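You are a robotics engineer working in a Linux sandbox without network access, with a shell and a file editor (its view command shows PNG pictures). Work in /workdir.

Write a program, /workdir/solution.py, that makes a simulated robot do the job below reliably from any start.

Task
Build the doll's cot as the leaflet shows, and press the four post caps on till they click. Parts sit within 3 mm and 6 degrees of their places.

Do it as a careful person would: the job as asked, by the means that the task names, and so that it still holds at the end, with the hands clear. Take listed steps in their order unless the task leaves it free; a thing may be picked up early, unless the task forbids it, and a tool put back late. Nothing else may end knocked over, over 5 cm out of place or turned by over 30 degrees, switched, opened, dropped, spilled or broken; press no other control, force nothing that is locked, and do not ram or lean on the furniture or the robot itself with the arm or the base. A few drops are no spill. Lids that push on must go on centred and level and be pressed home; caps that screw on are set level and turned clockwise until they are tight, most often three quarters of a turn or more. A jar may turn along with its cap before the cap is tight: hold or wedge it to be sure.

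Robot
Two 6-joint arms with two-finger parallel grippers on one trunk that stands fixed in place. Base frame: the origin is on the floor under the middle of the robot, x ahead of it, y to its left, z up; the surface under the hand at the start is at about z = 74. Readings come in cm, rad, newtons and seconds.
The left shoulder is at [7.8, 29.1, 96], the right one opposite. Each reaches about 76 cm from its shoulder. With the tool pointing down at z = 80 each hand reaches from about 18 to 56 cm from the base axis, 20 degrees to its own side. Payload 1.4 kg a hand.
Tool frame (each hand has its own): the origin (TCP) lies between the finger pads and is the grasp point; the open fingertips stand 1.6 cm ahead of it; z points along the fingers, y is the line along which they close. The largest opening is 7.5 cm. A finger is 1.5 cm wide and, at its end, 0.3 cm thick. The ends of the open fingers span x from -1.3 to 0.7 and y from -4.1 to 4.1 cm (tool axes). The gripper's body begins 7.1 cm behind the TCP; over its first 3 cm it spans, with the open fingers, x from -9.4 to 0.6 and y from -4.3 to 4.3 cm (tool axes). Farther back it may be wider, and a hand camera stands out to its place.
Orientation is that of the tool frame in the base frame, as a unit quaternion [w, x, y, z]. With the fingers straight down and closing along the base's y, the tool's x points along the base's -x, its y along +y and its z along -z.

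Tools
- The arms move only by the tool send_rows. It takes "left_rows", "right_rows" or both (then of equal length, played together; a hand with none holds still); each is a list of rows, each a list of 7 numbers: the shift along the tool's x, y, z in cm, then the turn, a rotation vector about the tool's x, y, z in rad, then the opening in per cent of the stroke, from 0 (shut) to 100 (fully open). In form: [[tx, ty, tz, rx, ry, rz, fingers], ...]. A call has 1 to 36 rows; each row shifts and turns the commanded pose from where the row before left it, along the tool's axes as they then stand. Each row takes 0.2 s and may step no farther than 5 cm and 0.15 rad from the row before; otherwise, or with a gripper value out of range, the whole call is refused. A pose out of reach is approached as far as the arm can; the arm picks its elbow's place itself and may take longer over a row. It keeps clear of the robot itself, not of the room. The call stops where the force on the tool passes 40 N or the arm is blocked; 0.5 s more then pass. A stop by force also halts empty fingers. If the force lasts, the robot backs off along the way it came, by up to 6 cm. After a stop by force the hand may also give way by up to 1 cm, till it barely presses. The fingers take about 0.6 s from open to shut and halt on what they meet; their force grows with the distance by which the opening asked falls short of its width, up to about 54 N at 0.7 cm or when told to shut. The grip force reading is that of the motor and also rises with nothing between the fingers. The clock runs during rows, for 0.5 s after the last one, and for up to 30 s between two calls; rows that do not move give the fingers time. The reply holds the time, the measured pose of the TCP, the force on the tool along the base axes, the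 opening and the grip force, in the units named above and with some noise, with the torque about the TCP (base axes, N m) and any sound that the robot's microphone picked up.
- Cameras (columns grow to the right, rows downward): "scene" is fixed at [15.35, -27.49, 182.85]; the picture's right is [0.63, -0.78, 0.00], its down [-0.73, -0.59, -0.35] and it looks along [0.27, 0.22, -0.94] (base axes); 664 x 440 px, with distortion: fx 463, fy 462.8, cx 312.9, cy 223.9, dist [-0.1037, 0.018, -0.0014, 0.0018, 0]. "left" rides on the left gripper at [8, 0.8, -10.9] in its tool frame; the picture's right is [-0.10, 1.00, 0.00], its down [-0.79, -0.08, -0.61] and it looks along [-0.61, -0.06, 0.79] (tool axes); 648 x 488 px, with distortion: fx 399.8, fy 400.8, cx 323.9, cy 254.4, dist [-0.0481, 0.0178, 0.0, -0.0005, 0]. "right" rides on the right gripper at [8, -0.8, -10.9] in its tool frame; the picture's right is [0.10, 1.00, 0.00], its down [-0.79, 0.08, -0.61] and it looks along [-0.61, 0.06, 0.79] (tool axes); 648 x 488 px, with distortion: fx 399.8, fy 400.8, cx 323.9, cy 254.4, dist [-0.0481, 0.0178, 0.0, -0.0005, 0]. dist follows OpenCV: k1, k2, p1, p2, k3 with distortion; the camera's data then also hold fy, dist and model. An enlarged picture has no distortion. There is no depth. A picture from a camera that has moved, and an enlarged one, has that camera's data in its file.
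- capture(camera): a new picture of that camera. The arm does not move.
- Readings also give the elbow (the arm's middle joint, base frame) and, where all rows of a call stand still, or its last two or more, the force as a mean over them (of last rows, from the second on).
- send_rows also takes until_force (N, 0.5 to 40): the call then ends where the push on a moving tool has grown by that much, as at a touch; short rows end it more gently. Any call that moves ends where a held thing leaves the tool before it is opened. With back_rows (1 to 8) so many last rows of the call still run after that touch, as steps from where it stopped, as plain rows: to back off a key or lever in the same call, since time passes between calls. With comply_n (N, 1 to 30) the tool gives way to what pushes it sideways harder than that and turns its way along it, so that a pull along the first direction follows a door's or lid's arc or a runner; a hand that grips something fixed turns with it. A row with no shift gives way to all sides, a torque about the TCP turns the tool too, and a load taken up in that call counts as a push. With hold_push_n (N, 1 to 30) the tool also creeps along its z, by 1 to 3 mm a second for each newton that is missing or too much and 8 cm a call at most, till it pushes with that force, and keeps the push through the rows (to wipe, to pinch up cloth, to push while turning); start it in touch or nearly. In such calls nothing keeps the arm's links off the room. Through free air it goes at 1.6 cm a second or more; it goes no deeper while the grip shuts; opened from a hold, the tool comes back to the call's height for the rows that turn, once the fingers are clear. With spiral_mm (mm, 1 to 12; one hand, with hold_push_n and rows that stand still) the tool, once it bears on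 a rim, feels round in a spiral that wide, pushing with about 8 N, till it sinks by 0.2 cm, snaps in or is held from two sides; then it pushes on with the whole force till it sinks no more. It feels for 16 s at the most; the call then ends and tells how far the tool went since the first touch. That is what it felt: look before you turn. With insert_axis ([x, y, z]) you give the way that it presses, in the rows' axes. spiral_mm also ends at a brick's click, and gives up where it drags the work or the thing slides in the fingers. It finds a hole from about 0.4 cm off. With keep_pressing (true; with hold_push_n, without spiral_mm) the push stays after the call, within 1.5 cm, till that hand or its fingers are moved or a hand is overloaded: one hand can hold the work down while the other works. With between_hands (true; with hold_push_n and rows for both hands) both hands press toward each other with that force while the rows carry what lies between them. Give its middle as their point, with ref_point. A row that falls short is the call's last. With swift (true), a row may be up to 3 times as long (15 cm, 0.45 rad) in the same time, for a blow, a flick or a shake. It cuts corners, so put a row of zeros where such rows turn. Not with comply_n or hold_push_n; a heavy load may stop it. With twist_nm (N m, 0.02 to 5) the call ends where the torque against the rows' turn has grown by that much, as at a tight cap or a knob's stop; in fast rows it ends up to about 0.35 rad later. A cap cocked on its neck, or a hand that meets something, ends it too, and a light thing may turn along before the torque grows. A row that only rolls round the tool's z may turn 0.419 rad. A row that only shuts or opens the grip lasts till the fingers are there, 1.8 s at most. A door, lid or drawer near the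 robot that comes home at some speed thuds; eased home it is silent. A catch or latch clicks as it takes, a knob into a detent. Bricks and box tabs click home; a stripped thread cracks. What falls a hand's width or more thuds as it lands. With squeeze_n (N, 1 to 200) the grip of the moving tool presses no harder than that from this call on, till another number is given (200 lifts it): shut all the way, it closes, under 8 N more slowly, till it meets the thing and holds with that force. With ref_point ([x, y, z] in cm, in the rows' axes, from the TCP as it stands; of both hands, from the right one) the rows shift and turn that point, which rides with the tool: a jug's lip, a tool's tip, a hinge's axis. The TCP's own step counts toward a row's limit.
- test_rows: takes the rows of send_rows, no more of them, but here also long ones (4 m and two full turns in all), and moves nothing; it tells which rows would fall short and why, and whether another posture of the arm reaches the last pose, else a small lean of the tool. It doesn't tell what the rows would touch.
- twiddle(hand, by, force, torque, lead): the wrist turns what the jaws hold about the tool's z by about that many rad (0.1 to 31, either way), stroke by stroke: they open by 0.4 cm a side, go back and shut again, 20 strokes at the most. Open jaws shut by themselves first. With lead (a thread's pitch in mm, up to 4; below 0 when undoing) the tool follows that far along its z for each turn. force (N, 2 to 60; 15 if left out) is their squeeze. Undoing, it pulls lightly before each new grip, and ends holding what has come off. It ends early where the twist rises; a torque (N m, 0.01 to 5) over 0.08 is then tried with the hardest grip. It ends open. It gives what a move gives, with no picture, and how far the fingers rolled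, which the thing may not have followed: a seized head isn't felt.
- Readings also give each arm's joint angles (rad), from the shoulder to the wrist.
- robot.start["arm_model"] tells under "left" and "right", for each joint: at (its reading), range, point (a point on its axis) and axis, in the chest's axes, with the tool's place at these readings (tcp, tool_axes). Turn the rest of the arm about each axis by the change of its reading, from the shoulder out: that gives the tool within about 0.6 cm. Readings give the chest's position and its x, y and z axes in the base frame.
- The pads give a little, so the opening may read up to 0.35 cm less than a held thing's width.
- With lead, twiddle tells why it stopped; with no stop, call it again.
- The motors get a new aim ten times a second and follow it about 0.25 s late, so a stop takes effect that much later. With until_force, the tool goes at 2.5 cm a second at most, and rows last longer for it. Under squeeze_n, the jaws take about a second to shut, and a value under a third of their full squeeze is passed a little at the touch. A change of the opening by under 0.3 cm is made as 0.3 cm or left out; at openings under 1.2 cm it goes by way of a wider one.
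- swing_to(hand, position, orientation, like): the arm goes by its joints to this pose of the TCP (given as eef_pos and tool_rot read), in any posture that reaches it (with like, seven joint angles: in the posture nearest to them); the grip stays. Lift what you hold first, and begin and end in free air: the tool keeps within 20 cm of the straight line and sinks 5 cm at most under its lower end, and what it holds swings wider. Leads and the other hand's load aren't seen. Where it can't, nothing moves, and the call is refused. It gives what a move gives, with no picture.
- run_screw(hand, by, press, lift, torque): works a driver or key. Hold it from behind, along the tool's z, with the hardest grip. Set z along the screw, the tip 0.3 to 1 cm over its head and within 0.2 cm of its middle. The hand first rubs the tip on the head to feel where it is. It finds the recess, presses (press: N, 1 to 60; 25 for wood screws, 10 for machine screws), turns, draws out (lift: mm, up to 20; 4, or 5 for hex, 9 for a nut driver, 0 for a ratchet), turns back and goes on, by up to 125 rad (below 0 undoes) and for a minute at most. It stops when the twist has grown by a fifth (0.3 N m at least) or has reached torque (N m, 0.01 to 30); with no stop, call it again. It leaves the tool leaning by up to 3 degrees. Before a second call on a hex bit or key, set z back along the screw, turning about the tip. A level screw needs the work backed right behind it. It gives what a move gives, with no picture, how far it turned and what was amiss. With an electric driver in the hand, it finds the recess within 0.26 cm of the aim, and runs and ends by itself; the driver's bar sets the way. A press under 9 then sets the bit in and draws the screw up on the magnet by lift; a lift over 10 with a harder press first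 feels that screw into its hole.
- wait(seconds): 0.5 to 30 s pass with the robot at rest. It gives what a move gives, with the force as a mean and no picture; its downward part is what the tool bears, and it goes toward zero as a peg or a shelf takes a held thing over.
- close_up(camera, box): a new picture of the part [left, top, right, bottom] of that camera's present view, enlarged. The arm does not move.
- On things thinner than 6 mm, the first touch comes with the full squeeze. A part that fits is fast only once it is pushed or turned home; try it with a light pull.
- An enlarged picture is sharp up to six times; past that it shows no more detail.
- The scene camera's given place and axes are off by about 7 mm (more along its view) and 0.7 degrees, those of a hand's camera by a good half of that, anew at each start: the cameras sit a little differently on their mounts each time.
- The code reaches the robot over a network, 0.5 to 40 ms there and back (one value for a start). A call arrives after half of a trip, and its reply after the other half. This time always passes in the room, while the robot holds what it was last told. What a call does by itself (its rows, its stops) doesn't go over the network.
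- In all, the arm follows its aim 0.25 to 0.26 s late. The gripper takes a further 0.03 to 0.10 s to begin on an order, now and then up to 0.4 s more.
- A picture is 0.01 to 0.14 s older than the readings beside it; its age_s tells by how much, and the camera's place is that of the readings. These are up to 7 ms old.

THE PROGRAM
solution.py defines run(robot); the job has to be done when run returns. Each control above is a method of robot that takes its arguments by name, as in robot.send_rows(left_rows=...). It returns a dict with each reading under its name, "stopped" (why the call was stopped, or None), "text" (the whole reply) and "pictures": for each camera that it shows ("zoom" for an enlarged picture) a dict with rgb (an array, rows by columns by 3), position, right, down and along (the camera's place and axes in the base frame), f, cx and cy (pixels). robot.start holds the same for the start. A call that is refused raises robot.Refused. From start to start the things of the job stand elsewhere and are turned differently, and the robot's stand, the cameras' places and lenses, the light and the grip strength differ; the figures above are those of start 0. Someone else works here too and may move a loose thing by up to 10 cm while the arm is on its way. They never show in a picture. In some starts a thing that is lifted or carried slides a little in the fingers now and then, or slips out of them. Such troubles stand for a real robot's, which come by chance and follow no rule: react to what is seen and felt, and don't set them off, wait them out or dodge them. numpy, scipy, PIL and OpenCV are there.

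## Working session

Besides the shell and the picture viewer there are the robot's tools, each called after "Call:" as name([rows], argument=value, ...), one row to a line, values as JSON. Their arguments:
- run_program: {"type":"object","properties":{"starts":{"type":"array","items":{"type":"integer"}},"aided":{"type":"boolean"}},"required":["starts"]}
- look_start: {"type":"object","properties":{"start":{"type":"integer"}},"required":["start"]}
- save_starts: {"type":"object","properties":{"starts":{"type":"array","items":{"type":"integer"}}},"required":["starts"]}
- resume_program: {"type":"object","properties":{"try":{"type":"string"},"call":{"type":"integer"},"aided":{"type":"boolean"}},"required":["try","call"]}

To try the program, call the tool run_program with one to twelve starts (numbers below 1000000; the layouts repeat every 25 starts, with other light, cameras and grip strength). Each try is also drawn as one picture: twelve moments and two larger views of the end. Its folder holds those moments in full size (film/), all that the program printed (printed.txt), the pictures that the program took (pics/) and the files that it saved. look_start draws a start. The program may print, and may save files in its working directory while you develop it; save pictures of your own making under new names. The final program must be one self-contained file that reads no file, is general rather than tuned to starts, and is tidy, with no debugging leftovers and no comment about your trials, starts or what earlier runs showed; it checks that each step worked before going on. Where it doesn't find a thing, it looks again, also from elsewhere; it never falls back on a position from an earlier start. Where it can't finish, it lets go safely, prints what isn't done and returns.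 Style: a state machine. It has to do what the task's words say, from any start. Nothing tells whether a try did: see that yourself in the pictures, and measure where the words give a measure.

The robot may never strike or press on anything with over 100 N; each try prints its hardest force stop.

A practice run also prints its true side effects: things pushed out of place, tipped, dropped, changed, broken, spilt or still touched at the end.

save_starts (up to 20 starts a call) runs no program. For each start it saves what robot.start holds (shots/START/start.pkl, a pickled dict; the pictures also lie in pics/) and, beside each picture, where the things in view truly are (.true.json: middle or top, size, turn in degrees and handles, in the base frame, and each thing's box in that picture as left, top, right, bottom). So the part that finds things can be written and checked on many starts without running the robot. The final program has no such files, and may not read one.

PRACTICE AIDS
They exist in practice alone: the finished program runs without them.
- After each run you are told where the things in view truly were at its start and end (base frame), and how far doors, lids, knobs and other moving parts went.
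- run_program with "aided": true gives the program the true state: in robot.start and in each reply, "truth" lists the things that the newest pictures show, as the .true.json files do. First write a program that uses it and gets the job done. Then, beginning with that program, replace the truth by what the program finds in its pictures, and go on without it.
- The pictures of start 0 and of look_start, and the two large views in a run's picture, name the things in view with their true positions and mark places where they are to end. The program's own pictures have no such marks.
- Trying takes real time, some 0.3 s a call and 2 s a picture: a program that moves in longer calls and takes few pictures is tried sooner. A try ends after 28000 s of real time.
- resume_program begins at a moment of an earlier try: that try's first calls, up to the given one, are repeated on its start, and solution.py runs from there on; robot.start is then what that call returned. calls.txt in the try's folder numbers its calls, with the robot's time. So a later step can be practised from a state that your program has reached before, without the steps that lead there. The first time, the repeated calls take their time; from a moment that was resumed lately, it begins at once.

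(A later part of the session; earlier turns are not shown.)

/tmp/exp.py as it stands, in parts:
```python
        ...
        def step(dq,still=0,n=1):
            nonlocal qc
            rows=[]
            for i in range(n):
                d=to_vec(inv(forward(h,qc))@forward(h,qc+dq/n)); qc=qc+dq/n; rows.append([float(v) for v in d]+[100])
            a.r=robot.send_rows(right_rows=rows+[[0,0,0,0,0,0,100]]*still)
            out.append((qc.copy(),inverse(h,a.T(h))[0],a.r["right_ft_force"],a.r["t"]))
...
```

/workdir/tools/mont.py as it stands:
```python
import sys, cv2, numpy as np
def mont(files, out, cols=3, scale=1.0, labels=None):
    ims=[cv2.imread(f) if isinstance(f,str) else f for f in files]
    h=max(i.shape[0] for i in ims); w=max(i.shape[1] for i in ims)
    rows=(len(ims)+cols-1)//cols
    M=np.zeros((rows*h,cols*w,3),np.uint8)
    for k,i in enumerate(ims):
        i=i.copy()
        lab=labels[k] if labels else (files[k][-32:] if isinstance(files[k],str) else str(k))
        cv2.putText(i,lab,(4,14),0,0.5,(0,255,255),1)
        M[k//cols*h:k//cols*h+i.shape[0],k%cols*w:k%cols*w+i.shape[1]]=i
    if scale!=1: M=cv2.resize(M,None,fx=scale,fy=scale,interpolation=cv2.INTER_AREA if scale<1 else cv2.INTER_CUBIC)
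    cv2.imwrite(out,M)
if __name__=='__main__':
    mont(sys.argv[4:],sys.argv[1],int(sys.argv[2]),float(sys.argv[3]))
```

View /workdir/view/a.png

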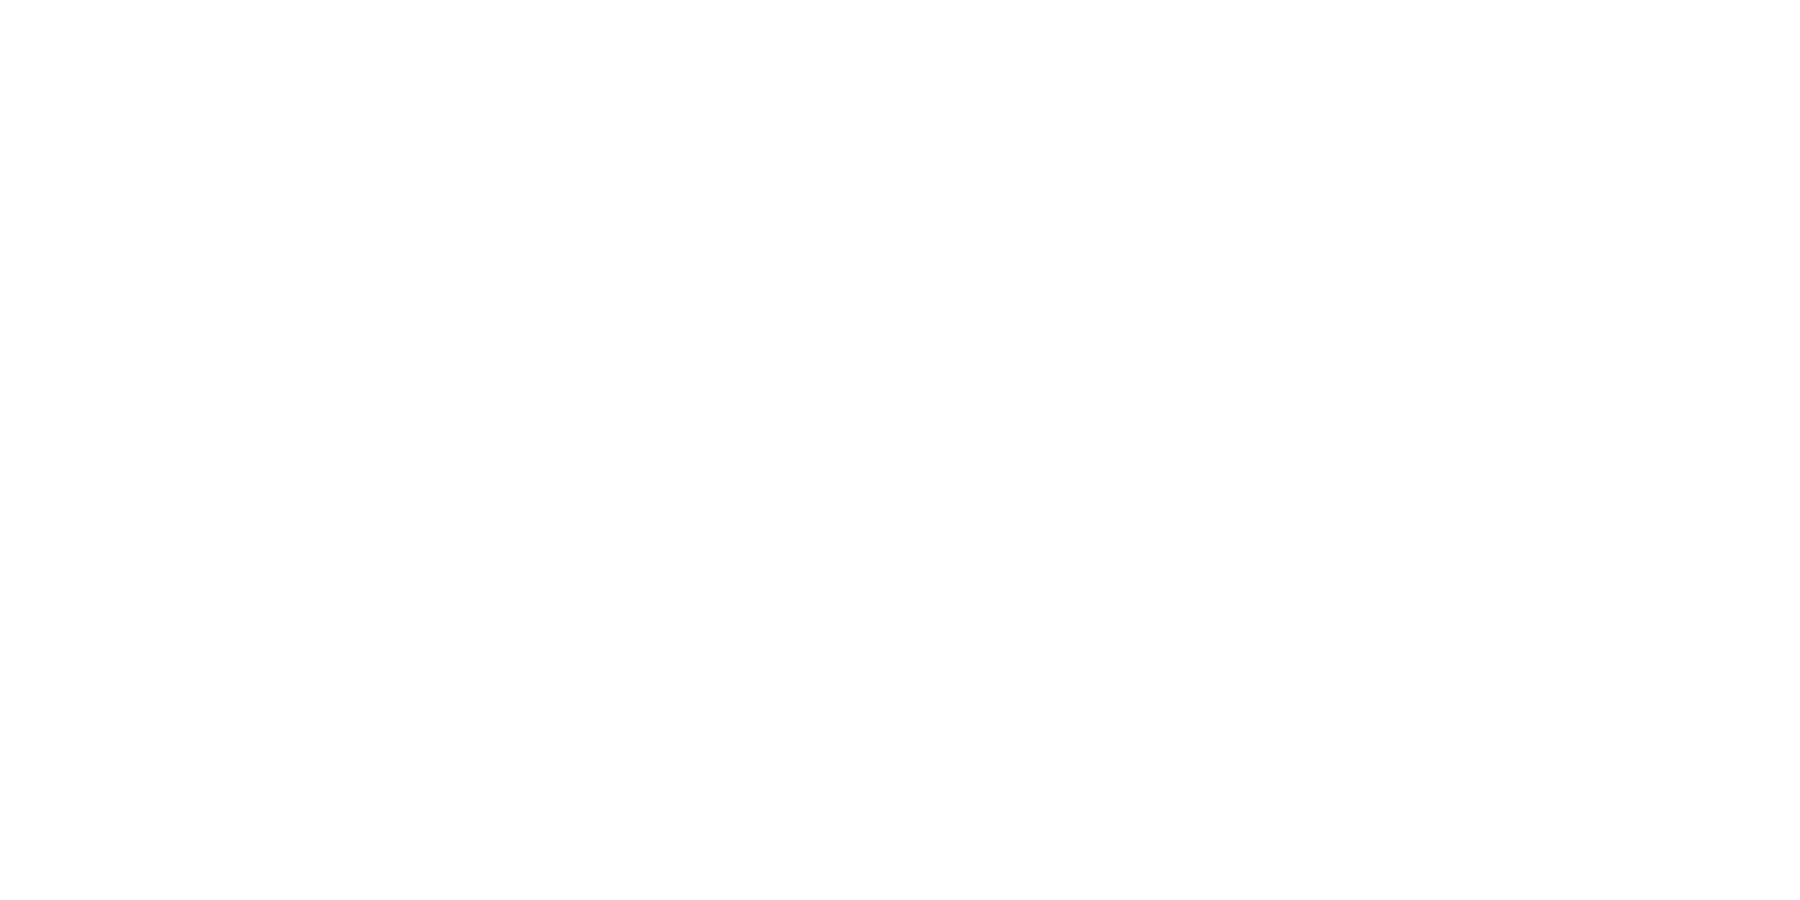

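```bash
cd /workdir && ls -la . src tools runs
```

```text
.:
total 48
drwxr-xr-x  9 agent agent 4096 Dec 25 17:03 .
drwxr-xr-x 22 root  root  4096 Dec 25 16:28 ..
drwxr-xr-x  2 agent agent 4096 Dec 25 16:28 pics
drwxr-xr-x 15 agent agent 4096 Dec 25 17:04 runs
drwxr-xr-x 32 agent agent 4096 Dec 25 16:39 shots
-rw-r--r--  1 agent agent 6757 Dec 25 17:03 solution.py
drwxr-xr-x  2 agent agent 4096 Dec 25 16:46 src
drwxr-xr-x  3 agent agent 4096 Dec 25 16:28 start0
drwxr-xr-x  2 agent agent 4096 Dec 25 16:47 tools
drwxr-xr-x  2 agent agent 4096 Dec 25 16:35 view

runs:
total 60
drwxr-xr-x 15 agent agent 4096 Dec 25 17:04 .
drwxr-xr-x  9 agent agent 4096 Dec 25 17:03 ..
drwxr-xr-x  3 agent agent 4096 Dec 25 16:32 002_start1
drwxr-xr-x  4 agent agent 4096 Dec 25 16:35 004_start8
drwxr-xr-x  4 agent agent 4096 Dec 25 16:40 006_start8
drwxr-xr-x  4 agent agent 4096 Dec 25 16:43 007_start0
drwxr-xr-x  4 agent agent 4096 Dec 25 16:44 007_start19
drwxr-xr-x  4 agent agent 4096 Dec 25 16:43 007_start25
drwxr-xr-x  4 agent agent 4096 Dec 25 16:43 007_start7
drwxr-xr-x  4 agent agent 4096 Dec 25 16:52 008_start16
drwxr-xr-x  4 agent agent 4096 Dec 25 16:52 008_start24
drwxr-xr-x  4 agent agent 4096 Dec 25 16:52 008_start6
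drwxr-xr-x  4 agent agent 4096 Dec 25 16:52 008_start8
drwxr-xr-x  4 agent agent 4096 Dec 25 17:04 009_start12
drwxr-xr-x  4 agent agent 4096 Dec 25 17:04 009_start9

src:
total 32
drwxr-xr-x 2 agent agent  4096 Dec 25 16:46 .
drwxr-xr-x 9 agent agent  4096 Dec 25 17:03 ..
-rw-r--r-- 1 agent agent  4217 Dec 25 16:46 a_geom.py
-rw-r--r-- 1 agent agent  3560 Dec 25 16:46 b_solid.py
-rw-r--r-- 1 agent agent 10644 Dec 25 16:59 d_pic.py

tools:
total 32
drwxr-xr-x 2 agent agent 4096 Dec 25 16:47 .
drwxr-xr-x 9 agent agent 4096 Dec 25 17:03 ..
-rw-r--r-- 1 agent agent 1409 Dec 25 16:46 dbg.py
-rw-r--r-- 1 agent agent 1634 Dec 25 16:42 expbase.py
-rw-r--r-- 1 agent agent 1738 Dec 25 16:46 framefit.py
-rw-r--r-- 1 agent agent 1233 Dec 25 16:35 lay.py
-rw-r--r-- 1 agent agent  800 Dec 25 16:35 mont.py
-rw-r--r-- 1 agent agent 3007 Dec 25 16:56 paramfit.py
```

```bash
cd /workdir && cat src/a_geom.py src/b_solid.py
```

```text
import itertools
import math

import cv2
import numpy as np
from scipy import ndimage, optimize
from scipy.spatial import ConvexHull
from scipy.spatial.transform import Rotation

# ---------------------------------------------------------------- poses


def pose(rot=None, at=(0, 0, 0)):
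    """A 4 x 4 pose from a rotation matrix and a place."""
    T = np.eye(4)
    if rot is not None:
        T[:3, :3] = rot
    T[:3, 3] = at
    return T


def shift(x=0.0, y=0.0, z=0.0):
    return pose(None, (x, y, z))


def turn(x=0.0, y=0.0, z=0.0):
    return pose(cv2.Rodrigues(np.array([x, y, z], float))[0])


def flat(x, y, z, yaw):
    """An upright pose."""
    return shift(x, y, z) @ turn(z=yaw)


def inv(T):
    return pose(T[:3, :3].T, -T[:3, :3].T @ T[:3, 3])


def apply(T, points):
    return np.asarray(points, float) @ T[:3, :3].T + T[:3, 3]


def rotvec(T):
    return Rotation.from_matrix(T[:3, :3]).as_rotvec()


def to_vec(T):
    return np.r_[T[:3, 3], rotvec(T)]


def from_vec(v):
    return shift(*v[:3]) @ turn(*v[3:6])


def yaw_of(T):
    return math.atan2(T[1, 0], T[0, 0])


def wrap(angle, period=2 * math.pi):
    return (angle + period / 2) % period - period / 2


def unit(v):
    v = np.asarray(v, float)
    return v / np.maximum(np.linalg.norm(v, axis=-1, keepdims=True), 1e-12)


def norm(v):
    return float(np.linalg.norm(v))


def between(A, B, share):
    """The pose that lies a share of the way from A to B."""
    T = A @ turn(*(share * rotvec(inv(A) @ B)))
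    T[:3, 3] = A[:3, 3] + share * (B[:3, 3] - A[:3, 3])
    return T


DOWN = pose(np.diag([-1.0, 1.0, -1.0]))


def tool_pose(at, heading, pitch=0.0):
    """The tool with level jaws: its camera faces the heading, its fingers lean that way by pitch."""
    return flat(*at, heading) @ turn(y=-pitch) @ DOWN


# ---------------------------------------------------------------- the arms' build

SIDE = {"left": -1.0, "right": 1.0}
UPPER_ARM, FOREARM, FOREARM_KINK = 26.4, math.hypot(24.5, 6.0), math.atan2(6.0, 24.5)
WRIST_DROP = 7.4
WRIST_IN_TOOL = np.array([-4.4, 0.0, -16.63])
JOINT_LOW = np.array([-2.583, -1.536, 0.035, -1.536, 0.035, -2.059])
JOINT_HIGH = np.array([3.019, 2.059, 3.054, 1.536, 3.107, 2.059])


def shoulder(hand):
    return np.array([6.0, -30.0 * SIDE[hand], 96.0])


def chain(hand, q):
    """The six joints' points and axes, and the tool's pose."""
    s = SIDE[hand]
    T = flat(*shoulder(hand), s * q[0])
    points, axes = [T[:3, 3]], [s * T[:3, 2]]
    for step, angle in (((2, 0, 0), q[1]), ((0, 0, UPPER_ARM), q[2] - math.pi / 2),
                        ((24.5, 0, 6), q[3] - math.pi / 2)):
        T = T @ shift(*step) @ turn(y=angle)
        points.append(T[:3, 3])
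        axes.append(T[:3, 1])
    T = T @ shift(z=-WRIST_DROP) @ turn(x=-s * (q[4] - math.pi / 2))
    points += [T[:3, 3]] * 2
    axes += [-s * T[:3, 0], -s * T[:3, 2]]
    return np.array(points), np.array(axes), T @ turn(z=-s * q[5]) @ DOWN @ shift(*-WRIST_IN_TOOL)


def forward(hand, q):
    return chain(hand, q)[2]


def inverse(hand, T):
    """Joint angles for a pose or a stack of poses, and the room left to the arm's limits (about cm)."""
    s = SIDE[hand]
    R = T[..., :3, :3]
    w = T[..., :3, 3] + R @ WRIST_IN_TOOL - shoulder(hand)
    az = np.arctan2(w[..., 1], w[..., 0])
    c, n = np.cos(az)[..., None], np.sin(az)[..., None]
    M = R * [-1, 1, -1]
    m0, m1 = c * M[..., 0, :] + n * M[..., 1, :], c * M[..., 1, :] - n * M[..., 0, :]
    lean = np.arctan2(m0[..., 2], M[..., 2, 2])
    sway = -np.arcsin(np.clip(m1[..., 2], -1, 1))
    roll = np.arctan2(m1[..., 0], m1[..., 1])
    dx = np.hypot(w[..., 0], w[..., 1]) - 2 + WRIST_DROP * np.sin(lean)
    dz = w[..., 2] + WRIST_DROP * np.cos(lean)
    span = np.hypot(dx, dz)
    bend = np.arccos(np.clip((span ** 2 - UPPER_ARM ** 2 - FOREARM ** 2) / (2 * UPPER_ARM * FOREARM), -1, 1))
    q1 = np.arctan2(dx, dz) - np.arctan2(FOREARM * np.sin(bend), UPPER_ARM + FOREARM * np.cos(bend))
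    q2 = bend + FOREARM_KINK
    q = np.stack([s * az, q1, q2, lean + math.pi - q1 - q2, math.pi / 2 - s * sway, -s * roll], -1)
    room = 15 * np.minimum(q - JOINT_LOW, JOINT_HIGH - q).min(-1)
    return q, np.minimum(room, UPPER_ARM + FOREARM - span)


# ---------------------------------------------------------------- solids

WOOD, HOLE, BLUE, YELLOW, PINK, GREEN, WHITE, BROWN, METAL = range(9)
NOTHING = -1


class Solid:
    """A convex piece of one material, with sample points along its edges."""

    def __init__(self, corners, material, drawn=True, pitch=0.3):
        corners = np.asarray(corners, float)
        hull = ConvexHull(corners)
        self.material, self.corners = material, corners[hull.vertices]
        self.planes = np.unique(np.round(hull.equations, 5) + 0.0, axis=0)
        self.middle = (corners.min(0) + corners.max(0)) / 2
        self.radius = np.linalg.norm(corners - self.middle, axis=1).max()
        samples = []
        for face, (simplex, others) in enumerate(zip(hull.simplices, hull.neighbors)):
            for k, other in enumerate(others):
                n0, n1 = hull.equations[face, :3], hull.equations[other, :3]
                if drawn and other > face and n0 @ n1 < 0.99995:
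                    a, b = corners[np.delete(simplex, k)]
                    count = max(1, round(norm(b - a) / pitch))
                    samples += [np.r_[a + (b - a) * (i + 0.5) / count, unit(b - a), n0, n1] for i in range(count)]
        self.samples = np.array(samples).reshape(-1, 12)

    def depth(self, origin, rays):
        """How far each unit ray runs before it meets the solid."""
        out = np.full(len(rays), np.inf)
        to_middle = self.middle - origin
        near = np.flatnonzero(to_middle @ to_middle - (rays @ to_middle) ** 2 < self.radius ** 2)
        if len(near):
            slope = rays[near] @ self.planes[:, :3].T
            slope[np.abs(slope) < 1e-9] = 1e-9
            t = -(self.planes[:, :3] @ origin + self.planes[:, 3]) / slope
            enter, leave = np.where(slope < 0, t, 0).max(1), np.where(slope > 0, t, np.inf).min(1)
            out[near] = np.where(enter < leave, enter, np.inf)
        return out

    def gap(self, points):
        """A lower bound on each point's distance from the solid."""
        return (points @ self.planes[:, :3].T + self.planes[:, 3]).max(-1)


class Body:
    """A rigid thing made of solids."""

    def __init__(self, solids):
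        self.solids = solids
        self.samples = np.vstack([s.samples for s in solids])
        self.materials = np.concatenate([np.full(len(s.samples), s.material) for s in solids])
        self.corners = np.vstack([s.corners for s in solids])


def box(xs, ys, zs, material, **options):
    return Solid(list(itertools.product(xs, ys, zs)), material, **options)


def round_solid(x, y, profile, material, sides=20, **options):
    """An upright solid of revolution from (radius, height) pairs."""
    a = np.arange(sides) * 2 * math.pi / sides
    grow = 2 / (1 + math.cos(math.pi / sides))
    rings = [np.c_[x + r * grow * np.cos(a), y + r * grow * np.sin(a), np.full(sides, z)] for r, z in profile]
    return Solid(np.vstack(rings), material, **options)


def hole(x, y, z, radius):
    return round_solid(x, y, [(radius, z - 0.02), (radius, z + 0.004)], HOLE, sides=14)


def cast(scene, rays):
    """Depth and material of what each ray from the camera meets in a list of (body, pose in the camera)."""
    depth, material = np.full(len(rays), np.inf), np.full(len(rays), NOTHING)
    for body, T in scene:
        origin, local = inv(T)[:3, 3], rays @ T[:3, :3]
        for solid in body.solids:
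            d = solid.depth(origin, local)
            material[d < depth] = solid.material
            depth = np.minimum(depth, d)
    return depth, material
```

```bash
cd /workdir && cat src/d_pic.py tools/dbg.py tools/expbase.py; cat /tmp/exp.py
```

```text
# ---------------------------------------------------------------- pictures


def ramp(value, zero, one):
    return np.clip((value - zero) / (one - zero), 0, 1)


def chroma(rgb):
    """Warmth (red over blue), greenness and brightness, all logarithmic."""
    r, g, b = np.moveaxis(np.log(np.maximum(rgb, 0) + 6), -1, 0)
    return r - b, g - (r + b) / 2, (r + g + b) / 3


class Picture:
    """A picture with its lens; `read` is the camera's pose as the robot gives it."""

    def __init__(self, data, grey=None):
        self.rgb = np.asarray(data["rgb"], np.float32)
        self.height, self.width = self.rgb.shape[:2]
        self.f = np.array([data["f"], data.get("fy", data["f"])], float)
        self.centre = np.array([data["cx"], data["cy"]], float)
        self.dist = np.asarray(data.get("dist", np.zeros(5)), float)
        axes = np.c_[data["right"], data["down"], data["along"]]
        self.read = pose(Rotation.from_matrix(axes).as_matrix(), data["position"])
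        self.grey = self.find_grey() if grey is None else grey

    def find_grey(self):
        """The colour cast, taken from the many grey things in view."""
        warm, green, bright = chroma(cv2.resize(self.rgb, None, fx=0.2, fy=0.2, interpolation=cv2.INTER_AREA))
        grey = np.array([-0.08, 0.02])
        for width in (0.3, 0.15, 0.12):
            near = (abs(warm - grey[0]) < width) & (abs(green - grey[1]) < 0.08) & (bright < 5.4)
            if near.any():
                grey = np.array([np.median(warm[near]), np.median(green[near])])
        return grey

    def bend(self, xy):
        k1, k2, p1, p2, k3 = self.dist
        x, y = xy[..., 0], xy[..., 1]
        r2 = np.minimum(x * x + y * y, 2.0)
        k = 1 + r2 * (k1 + r2 * (k2 + r2 * k3))
        return np.stack([x * k + 2 * p1 * x * y + p2 * (r2 + 2 * x * x),
                         y * k + 2 * p2 * x * y + p1 * (r2 + 2 * y * y)], -1)

    def project(self, points):
        return self.bend(points[..., :2] / np.maximum(points[..., 2:], 0.5)) * self.f + self.centre

    def rays(self, pixels):
        bent = (np.asarray(pixels, float) - self.centre) / self.f
        xy = bent.copy()
        for _ in range(6):
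            xy += bent - self.bend(xy)
        return unit(np.concatenate([xy, np.ones_like(xy[..., :1])], -1))

    def inside(self, pixels, margin=0.0):
        return ((pixels >= margin) & (pixels <= [self.width - 1 - margin, self.height - 1 - margin])).all(-1)

    def sample(self, pixels):
        at = np.asarray(pixels, np.float32)
        return cv2.remap(self.rgb, at[..., 0], at[..., 1], cv2.INTER_CUBIC, borderMode=cv2.BORDER_REPLICATE)

    def likeness(self, material, rgb):
        """Grows by about one from the surroundings to the material."""
        warm, green, bright = chroma(rgb)
        warm, green = warm - self.grey[0], green - self.grey[1]
        if material == WOOD:
            return ramp(warm, 0.12, 0.45) * ramp(green, -0.1, -0.02)
        if material == BROWN:
            return ramp(warm, 0.1, 0.35) * ramp(green, -0.2, -0.12)
        if material == BLUE:
            return ramp(warm, -0.1, -0.27)
        if material == YELLOW:
            return ramp(warm, 0.2, 0.5) * ramp(green - 0.15 * warm, 0.03, 0.09)
        if material == PINK:
            return ramp(green, -0.06, -0.16)
        if material == GREEN:
            return ramp(green - 0.3 * np.maximum(warm, 0), 0.05, 0.14)
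        tint = np.minimum(np.hypot(np.maximum(abs(warm) - 0.1, 0), 2 * np.maximum(abs(green) - 0.03, 0)), 0.5)
        if material == WHITE:
            return 1.6 * bright - 2.5 * tint
        if material == METAL:
            return -1.6 * bright - 2.0 * tint
        return -1.2 * bright

    def mask(self, material):
        return self.likeness(material, cv2.GaussianBlur(self.rgb, (0, 0), 0.8))


class Outline:
    """The visible silhouette points of one body of a scene, and where the picture shows them."""

    def __init__(self, picture, scene, index, most=700):
        body, T = scene[index]
        self.picture, self.index = picture, index
        points, normals = apply(T, body.samples[:, :3]), body.samples[:, 6:].reshape(-1, 2, 3) @ T[:3, :3].T
        facing = np.einsum("nij,nj->ni", normals, points) < 0
        pixels = picture.project(points)
        keep = np.flatnonzero((facing[:, 0] != facing[:, 1]) & (points[:, 2] > 2) & picture.inside(pixels, 4))
        if len(keep) > 3 * most:
            keep = keep[np.linspace(0, len(keep) - 1, 3 * most).astype(int)]
        points, pixels = points[keep], pixels[keep]
        along = unit(picture.project(points + 0.02 * body.samples[keep, 3:6] @ T[:3, :3].T) - pixels)
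        across = along[:, ::-1] * [1, -1]
        across *= np.sign(((picture.project(points + 0.02 * normals[keep].sum(1)) - pixels) * across).sum(1))[:, None]
        probes = np.vstack([pixels + d * across for d in (-0.3, -2.0, 1.0, 3.0)])
        depth, material = (v.reshape(4, -1) for v in cast(scene, picture.rays(probes)))
        own = body.materials[keep]
        seen = (depth[0] > np.linalg.norm(points, axis=1) - 0.9) & (material[:2] == own).all(0)
        seen &= (material[2:] != own).all(0) & (depth[2:] > depth[0] - 0.9).all(0)
        self.points, self.materials = body.samples[keep[seen], :3], own[seen]
        self.pixels, self.across = pixels[seen], across[seen]
        self.found, self.targets = np.zeros(len(self.points), bool), self.pixels

    def search(self, reach):
        """Looks across each point, up to reach pixels, for the edge of its material."""
        if not len(self.points):
            return self
        step, half = 0.5, int(2 * reach) + 9
        offsets = np.arange(-half, half + 1) * step
        at = self.pixels[:, None] + offsets[:, None] * self.across[:, None]
        aside = self.across[:, None, ::-1] * [1, -1]
        rgb = sum(self.picture.sample(at + k * aside) for k in (-1, 0, 1)) / 3
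        like = np.zeros(rgb.shape[:2])
        for material in np.unique(self.materials):
            like[self.materials == material] = self.picture.likeness(material, rgb[self.materials == material])
        like = ndimage.gaussian_filter1d(like, 1.0, axis=1)
        drop = np.zeros_like(like)
        drop[:, 9:-9] = like[:, 6:-12] - like[:, 12:-6]
        drop *= self.picture.inside(at, 2)
        best = (np.tanh(drop) * np.exp(-0.5 * (offsets / (reach + 1)) ** 2)).argmax(1).clip(9, 2 * half - 9)
        rows = np.arange(len(best))
        window = rgb[rows[:, None], best[:, None] + np.arange(-7, 8)]
        contrast = unit(window[:, 1:4].mean(1) - window[:, -4:-1].mean(1))
        slope = np.maximum(-np.diff(np.einsum("nkc,nc->nk", window, contrast), axis=1), 0)
        places, middle = np.arange(-6.5, 7) * step, np.zeros(len(best))
        for _ in range(3):
            weight = slope ** 2 * np.exp(-0.5 * ((places - middle[:, None]) / 1.3) ** 2) + 1e-9
            middle = weight @ places / weight.sum(1)
        self.found = drop[rows, best] > 0.3
        self.targets = self.pixels + (offsets[best] + middle)[:, None] * self.across
        return self

    def misses(self, T):
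        """How far the found edges lie from the body's outline at this pose, in pixels."""
        f = self.found
        return ((self.picture.project(apply(T, self.points[f])) - self.targets[f]) * self.across[f]).sum(1)


class Fit:
    """Moves the first bodies of `scene_of(x)` till their outlines lie on the picture's edges.

    x starts at zero and is held there with the spreads `sigma`; `reaches` are the search widths in turn.
    """

    def __init__(self, picture, scene_of, sigma, reaches=(12, 6, 3, 2), tracked=1):
        sigma = np.asarray(sigma, float)
        self.x = np.zeros(len(sigma))
        for reach in reaches:
            scene = scene_of(self.x)
            self.outlines = [Outline(picture, scene, i).search(reach) for i in range(tracked)]
            for scale in (reach / 2, reach / 4, max(reach / 6, 0.5)):
                miss = self.misses(scene_of(self.x))
                slope = np.array([self.misses(scene_of(self.x + 1e-4 * e)) - miss for e in np.eye(len(sigma))]).T / 1e-4
                weight = 0.25 / (1 + (miss / scale) ** 2) ** 2 / max(scale, 1.0) ** 2
                self.info = slope.T @ (slope * weight[:, None]) + np.diag(sigma ** -2.0)
                self.x = self.x - np.linalg.solve(self.info, slope.T @ (weight * miss) + self.x / sigma ** 2)
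        self.scene = scene_of(self.x)
        self.count = sum(len(o.points) for o in self.outlines)
        self.hits = int((abs(self.misses(self.scene)) < 1.0).sum())
        self.share = self.hits / max(self.count, 1)

    def misses(self, scene):
        return np.concatenate([o.misses(scene[o.index][1]) for o in self.outlines])

    def spread(self):
        return np.sqrt(np.diag(np.linalg.inv(self.info)))


def slide(picture, scene, reach=60, rolls=(-0.08, -0.04, 0.0, 0.04, 0.08), scales=(1.0,)):
    """The motion before the camera that best lays the first body's outline on its colours, and its score."""
    outline = Outline(picture, scene, 0)
    used = np.flatnonzero(outline.materials != HOLE)
    if len(used) < 10:
        return np.eye(4), 0.0
    used = used[np.linspace(0, len(used) - 1, min(len(used), 250)).astype(int)]
    pixels, across, materials = outline.pixels[used], outline.across[used], outline.materials[used]
    pad, masks = reach // 2 + 120, {}
    for material in set(materials):
        small = cv2.resize(picture.mask(material), None, fx=0.5, fy=0.5, interpolation=cv2.INTER_AREA)
        masks[material] = np.pad(cv2.GaussianBlur(small, (0, 0), 0.8), pad, mode="edge").astype(np.float32)
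    middle, r, best = pixels.mean(0), reach // 2, (-np.inf,)

    def patch(material, at):
        return masks[material][at[1] - r:at[1] + r + 1, at[0] - r:at[0] + r + 1]

    for roll, scale in itertools.product(rolls, scales):
        R = turn(z=roll)[:2, :2]
        moved = middle + scale * (pixels - middle) @ R.T
        inner, outer = (np.rint((moved + d * across @ R.T) / 2).astype(int) + pad for d in (-3, 3))
        score = sum(np.clip(patch(m, i) - patch(m, o), -1, 1) for m, i, o in zip(materials, inner, outer)) / len(used)
        v, u = np.unravel_index(score.argmax(), score.shape)
        if score[v, u] > best[0]:
            best = (float(score[v, u]), roll, scale, middle + 2 * np.array([u - r, v - r]))
    score, roll, scale, moved = best
    was, now = picture.rays(middle), picture.rays(moved)
    distance = np.linalg.norm(apply(scene[0][1], outline.points[used]), axis=1).mean()
    return shift(*(now * distance * (1 / scale - 1))) @ turn(*(now * roll)) @ turn(*np.cross(was, now)), score
import cv2, numpy as np, pickle, json, sys, glob
sys.path.insert(0,'/workdir/tools')
from mont import mont
np.set_printoptions(precision=3,suppress=True,linewidth=170)
def load(*names):
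    ns={}
    exec(compile(''.join(open(f'/workdir/src/{n}.py').read() for n in names),'src','exec'),ns)
    return ns
def loadpic(path):
    d=json.load(open(path.replace('.png','.json'))); d['rgb']=cv2.imread(path)[:,:,::-1]; return d
def draw(ns,pic,scene,outlines=(),k=2,wire=True):
    im=cv2.resize(pic.rgb[:,:,::-1].astype(np.uint8),None,fx=k,fy=k,interpolation=cv2.INTER_CUBIC)
    P=lambda p:(int(round((p[0]+0.5)*k-0.5)),int(round((p[1]+0.5)*k-0.5)))
    if wire:
      for body,T in scene:
        if not len(body.samples): continue
        pts=ns['apply'](T,body.samples[:,:3]); px=pic.project(pts); ok=pic.inside(px)&(pts[:,2]>1)
        n=body.samples[:,6:].reshape(-1,2,3)@T[:3,:3].T; fc=np.einsum('nij,nj->ni',n,pts)<0
        ok&=(fc[:,0]!=fc[:,1])|((n[:,0]*n[:,1]).sum(1)<0.8)
        d,_=ns['cast'](scene,ns['unit'](pts[ok])); vis=d>np.linalg.norm(pts[ok],axis=1)-0.1
        for p in px[ok][vis]: cv2.circle(im,P(p),1,(255,255,0),-1)
    for o in outlines:
        m=np.full(len(o.points),9.); m[o.found]=abs(o.misses(scene[o.index][1]))
        px=pic.project(ns['apply'](scene[o.index][1],o.points))
        for p,e in zip(px,m): cv2.circle(im,P(p),1,(0,255,0) if e<1 else (0,0,255),-1)
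    return im
import pickle
class A:
    def __init__(s, robot):
        s.robot=robot; s.r=robot.start; s.op={"left":100,"right":100}; s.log=[]
    def T(s,h):
        w,x,y,z=s.r[h+"_tool_rot"]; return pose(Rotation.from_quat([x,y,z,w]).as_matrix(), s.r[h+"_eef_pos"])
    def q(s,h): return np.array(s.r[h+"_joint angles"])[[0,1,3,4,5,6]]
    def rows(s,h,path,**k):
        cur=s.T(h); rows=[]
        for T in path:
            d=to_vec(inv(cur)@T); n=max(1,int(math.ceil(max(norm(d[:3])/3.0,norm(d[3:])/0.12))))
            a=cur
            for i in range(n):
                b=between(cur,T,(i+1)/n); rows.append([float(v) for v in to_vec(inv(a)@b)]+[s.op[h]]); a=b
            cur=T
        for i in range(0,len(rows),36):
            s.r=s.robot.send_rows(**{h+"_rows":rows[i:i+36]},**k)
            if s.r["stopped"]: print("stopped",s.r["stopped"]); break
        return s.r
    def jmove(s,h,T):
        q1,room=inverse(h,T); q0=s.q(h)
        if room<0: print("out of reach",room)
        n=max(1,int(np.abs(q1-q0).max()/0.1)+1)
        s.rows(h,[forward(h,q0+(q1-q0)*(i+1)/n) for i in range(n)])
    def grip(s,h,op,**k):
        s.op[h]=op; s.r=s.robot.send_rows(**{h+"_rows":[[0,0,0,0,0,0,op]]},**k); return s.r
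    def snap(s,c,box=None,tag=""):
        r=s.robot.capture(camera=c) if box is None else s.robot.close_up(camera=c,box=[int(b) for b in box])
        p=r["pictures"][c if box is None else "zoom"]
        s.log.append(dict(cam=c,box=box,tag=tag,pic=p,truth=r.get("truth"),r={k:v for k,v in s.r.items() if k not in("pictures","truth","text")}))
        return p
    def save(s): pickle.dump(s.log,open("log.pkl","wb"))
def run(robot):
    a=A(robot); h="right"; out=[]
    for T in (tool_pose((42,-35,88),0.2,0.3),tool_pose((62,-38,92),-0.1,0.7)):
        a.jmove(h,T); a.grip(h,100); qc=inverse(h,a.T(h))[0]
        def step(dq,still=0,n=1):
            nonlocal qc
            rows=[]
            for i in range(n):
                d=to_vec(inv(forward(h,qc))@forward(h,qc+dq/n)); qc=qc+dq/n; rows.append([float(v) for v in d]+[100])
            a.r=robot.send_rows(right_rows=rows+[[0,0,0,0,0,0,100]]*still)
            out.append((qc.copy(),inverse(h,a.T(h))[0],a.r["right_ft_force"],a.r["t"]))
        u=np.radians([.15,.15,.15,.3,.3,.3])
        step(0*u)
        for s in (1,-1,1):
            for i in range(12): step(s*u)
        for m in (-20,20,-12,12,-8,8):
            step(m*u); step(0*u); step(0*u,3)
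        for m in (-30,30):
            step(m*u,0,10); step(0*u,3)
    pickle.dump(out,open("log.pkl","wb"))
```

```bash
cd /workdir && python3 - <<'E'
s=open('/tmp/exp.py').read()
s=s.replace("step(m*u); step(0*u); step(0*u,3)","step(m*u,0,3); step(0*u); step(0*u,3)")
open('/tmp/exp.py','w').write(s)
E
cat src/a_geom.py tools/expbase.py /tmp/exp.py > solution.py; python3 tools/lay.py
```

```text
 0 cam[ 15 -27 183] F(45,-11,-93) H(57,23,-55) Fo(62,17,-55) R(38,-40,-90) R(43,-44,-96) S(56,-32,-122) S(30,-31,-132) S(70,-46,-161) Sp8(34,19,166) set()
 1 cam[  7  56 197] F(49,-10,94) H(55,16,-105) Fo(53,9,-105) R(35,-43,105) R(47,-44,-94) S(60,-27,87) S(54,-37,171) S(48,-66,-163) Sp8(37,20,-176) set()
 2 cam[ 13  91 159] F(53,-7,-97) H(60,26,-92) Fo(60,18,-92) R(39,-34,-97) R(73,-46,177) S(56,-40,-92) S(62,-33,101) Sp8(44,21,-168) {('post cap', (2.3, 2.3, 2.4), (74.0, 76.4))}
 3 cam[ 28 -25 184] F(61,-23,104) H(58,9,-125) Fo(53,3,-125) R(42,-55,-90) R(49,-58,-86) S(35,-44,-167) S(60,-68,-100) S(63,-50,84) Sp8(39,-1,-169) set()
 4 cam[ 15  64 196] F(43,-5,-94) H(57,25,-81) Fo(58,17,-81) R(35,-51,106) R(28,-23,-95) S(59,2,-50) S(66,-33,-82) S(45,-46,7) Sp8(41,25,176) set()
 5 cam[  2  43 177] F(37,-25,-102) H(50,6,-86) Fo(51,-2,-86) R(30,-56,-96) R(41,-65,71) S(47,-46,63) S(58,-42,-162) S(64,-60,18) Sp8(37,10,180) set()
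 6 cam[  8  60 126] F(42,-14,91) H(44,11,-102) Fo(42,4,-102) R(27,-42,-95) R(32,-49,-90) S(45,-39,-160) S(59,-49,-53) S(44,-60,-106) Sp8(28,13,174) set()
 7 cam[ 17  42 170] F(38,-10,-94) H(54,18,-99) Fo(52,11,-99) R(36,-45,81) R(25,-31,85) S(58,-8,168) S(57,-36,170) S(53,-51,-176) Sp8(33,26,168) set()
 8 cam[ 16  71 110] F(43,-11,82) H(46,21,-103) Fo(44,14,-103) R(22,-48,68) R(46,-60,13) S(29,-12,176) S(44,-43,116) S(43,-34,115) Sp8(32,16,-174) set()
 9 cam[  8 -40 221] F(43,-4,-82) H(62,27,-124) Fo(58,20,-124) R(38,-34,-90) R(29,-23,-92) S(49,-29,90) S(54,-40,-18) S(62,-51,-90) Sp8(36,31,-161) set()
10 cam[ -5  94 163] F(51,-7,92) H(60,31,-95) Fo(60,23,-95) R(48,-38,104) R(39,-29,90) S(70,-8,-1) S(59,-33,-116) S(72,-46,42) Sp8(41,29,-162) set()
11 cam[ 17  46 178] F(48,-12,-166) H(58,18,-92) Fo(58,10,-92) R(36,-48,-97) R(44,-48,-84) S(60,-29,-33) S(63,-45,-62) S(52,-62,37) Sp8(40,18,-169) set()
12 cam[ 13 -35 217] F(53,-4,90) H(57,24,-97) Fo(56,17,-97) R(38,-38,71) R(52,-42,97) S(63,-26,-86) S(66,-34,-112) S(64,-47,21) Sp8(43,31,-179) set()
13 cam[ 15  48 174] F(43,-7,-4) H(63,14,-82) Fo(64,6,-82) R(37,-46,-87) R(44,-44,-92) S(55,-36,-100) S(33,-22,87) S(64,-17,-161) Sp8(40,19,-168) set()
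14 cam[ 23 -25 188] F(54,-6,3) H(58,26,-119) Fo(54,20,-119) R(42,-35,-90) R(49,-55,-5) S(46,-28,2) S(65,-37,-89) S(54,-44,-117) Sp8(37,29,175) set()
15 cam[ -1  -3 214] F(46,-3,8) H(56,21,-119) Fo(53,14,-119) R(34,-40,-91) R(29,-42,-91) S(43,-30,-83) S(56,-36,-109) S(44,-42,14) Sp8(35,20,177) set()
16 cam[ 29  53 147] F(48,-11,180) H(47,17,-83) Fo(48,9,-83) R(31,-50,-89) R(44,-52,-70) S(59,-42,-137) S(26,-32,-4) S(59,-55,-90) Sp8(31,13,161) set()
17 cam[ 16 -17 186] F(40,-23,-91) H(55,10,-115) Fo(51,3,-115) R(25,-49,-108) R(34,-57,88) S(55,-30,-22) S(47,-52,-125) S(46,-69,67) Sp8(33,12,-174) set()
18 cam[ 27  48 177] F(59,-16,8) H(63,13,-58) Fo(67,6,-58) R(43,-62,97) R(51,-41,-84) S(63,-39,-83) S(75,-48,120) S(65,-63,54) Sp8(48,11,166) set()
19 cam[ -3 -56 216] F(41,-18,0) H(51,19,-86) Fo(52,12,-86) R(32,-49,-91) R(36,-43,-87) S(46,-34,-52) S(39,-65,-22) S(50,-47,-79) Sp8(34,17,165) set()
20 cam[  8  62 187] F(49,-20,-38) H(60,13,-96) Fo(60,5,-96) R(45,-51,-102) R(34,-59,-94) S(65,-38,-100) S(57,-50,74) S(63,-62,-92) Sp8(45,15,-171) set()
21 cam[ 19  46 176] F(50,-14,-152) H(67,13,-97) Fo(66,6,-97) R(70,-49,-87) R(46,-58,85) S(57,-64,-76) S(49,-33,-109) S(58,-41,-86) Sp8(45,12,-160) set()
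22 cam[ 25  48 142] F(42,-24,-90) H(51,10,-92) Fo(51,2,-92) R(30,-57,-89) R(39,-55,93) S(54,-41,-7) S(60,-59,-140) Sp8(36,0,173) {('post cap', (2.3, 2.3, 2.4), (74.0, 76.4))}
23 cam[ 21 -31 201] F(48,-22,-94) H(62,8,-112) Fo(60,1,-112) R(44,-60,-93) R(52,-71,-90) S(61,-41,-77) S(56,-50,-77) S(61,-66,50) Sp8(45,11,-173) set()
24 cam[ 22  56 140] F(42,-20,-90) H(52,8,-102) Fo(50,1,-102) R(32,-48,-90) R(37,-47,87) S(24,-24,-27) S(62,-48,-71) S(47,-57,132) Sp8(33,14,-146) set()
('bed slat', (3.6, 10.4, 1.0), (74.0, 75.0))
('cot frame', (26.0, 15.0, 16.0), (74.0, 90.0))
('cot spindle', (1.2, 1.2, 10.7), (75.3, 86.0))
('footboard', (0.6, 11.5, 7.8), (74.8, 82.6))
('headboard', (0.6, 11.5, 10.8), (74.8, 85.6))
('post cap', (2.3, 2.3, 2.4), (74.0, 76.4))
('top rail', (26.0, 2.2, 1.4), (74.0, 75.4))
```

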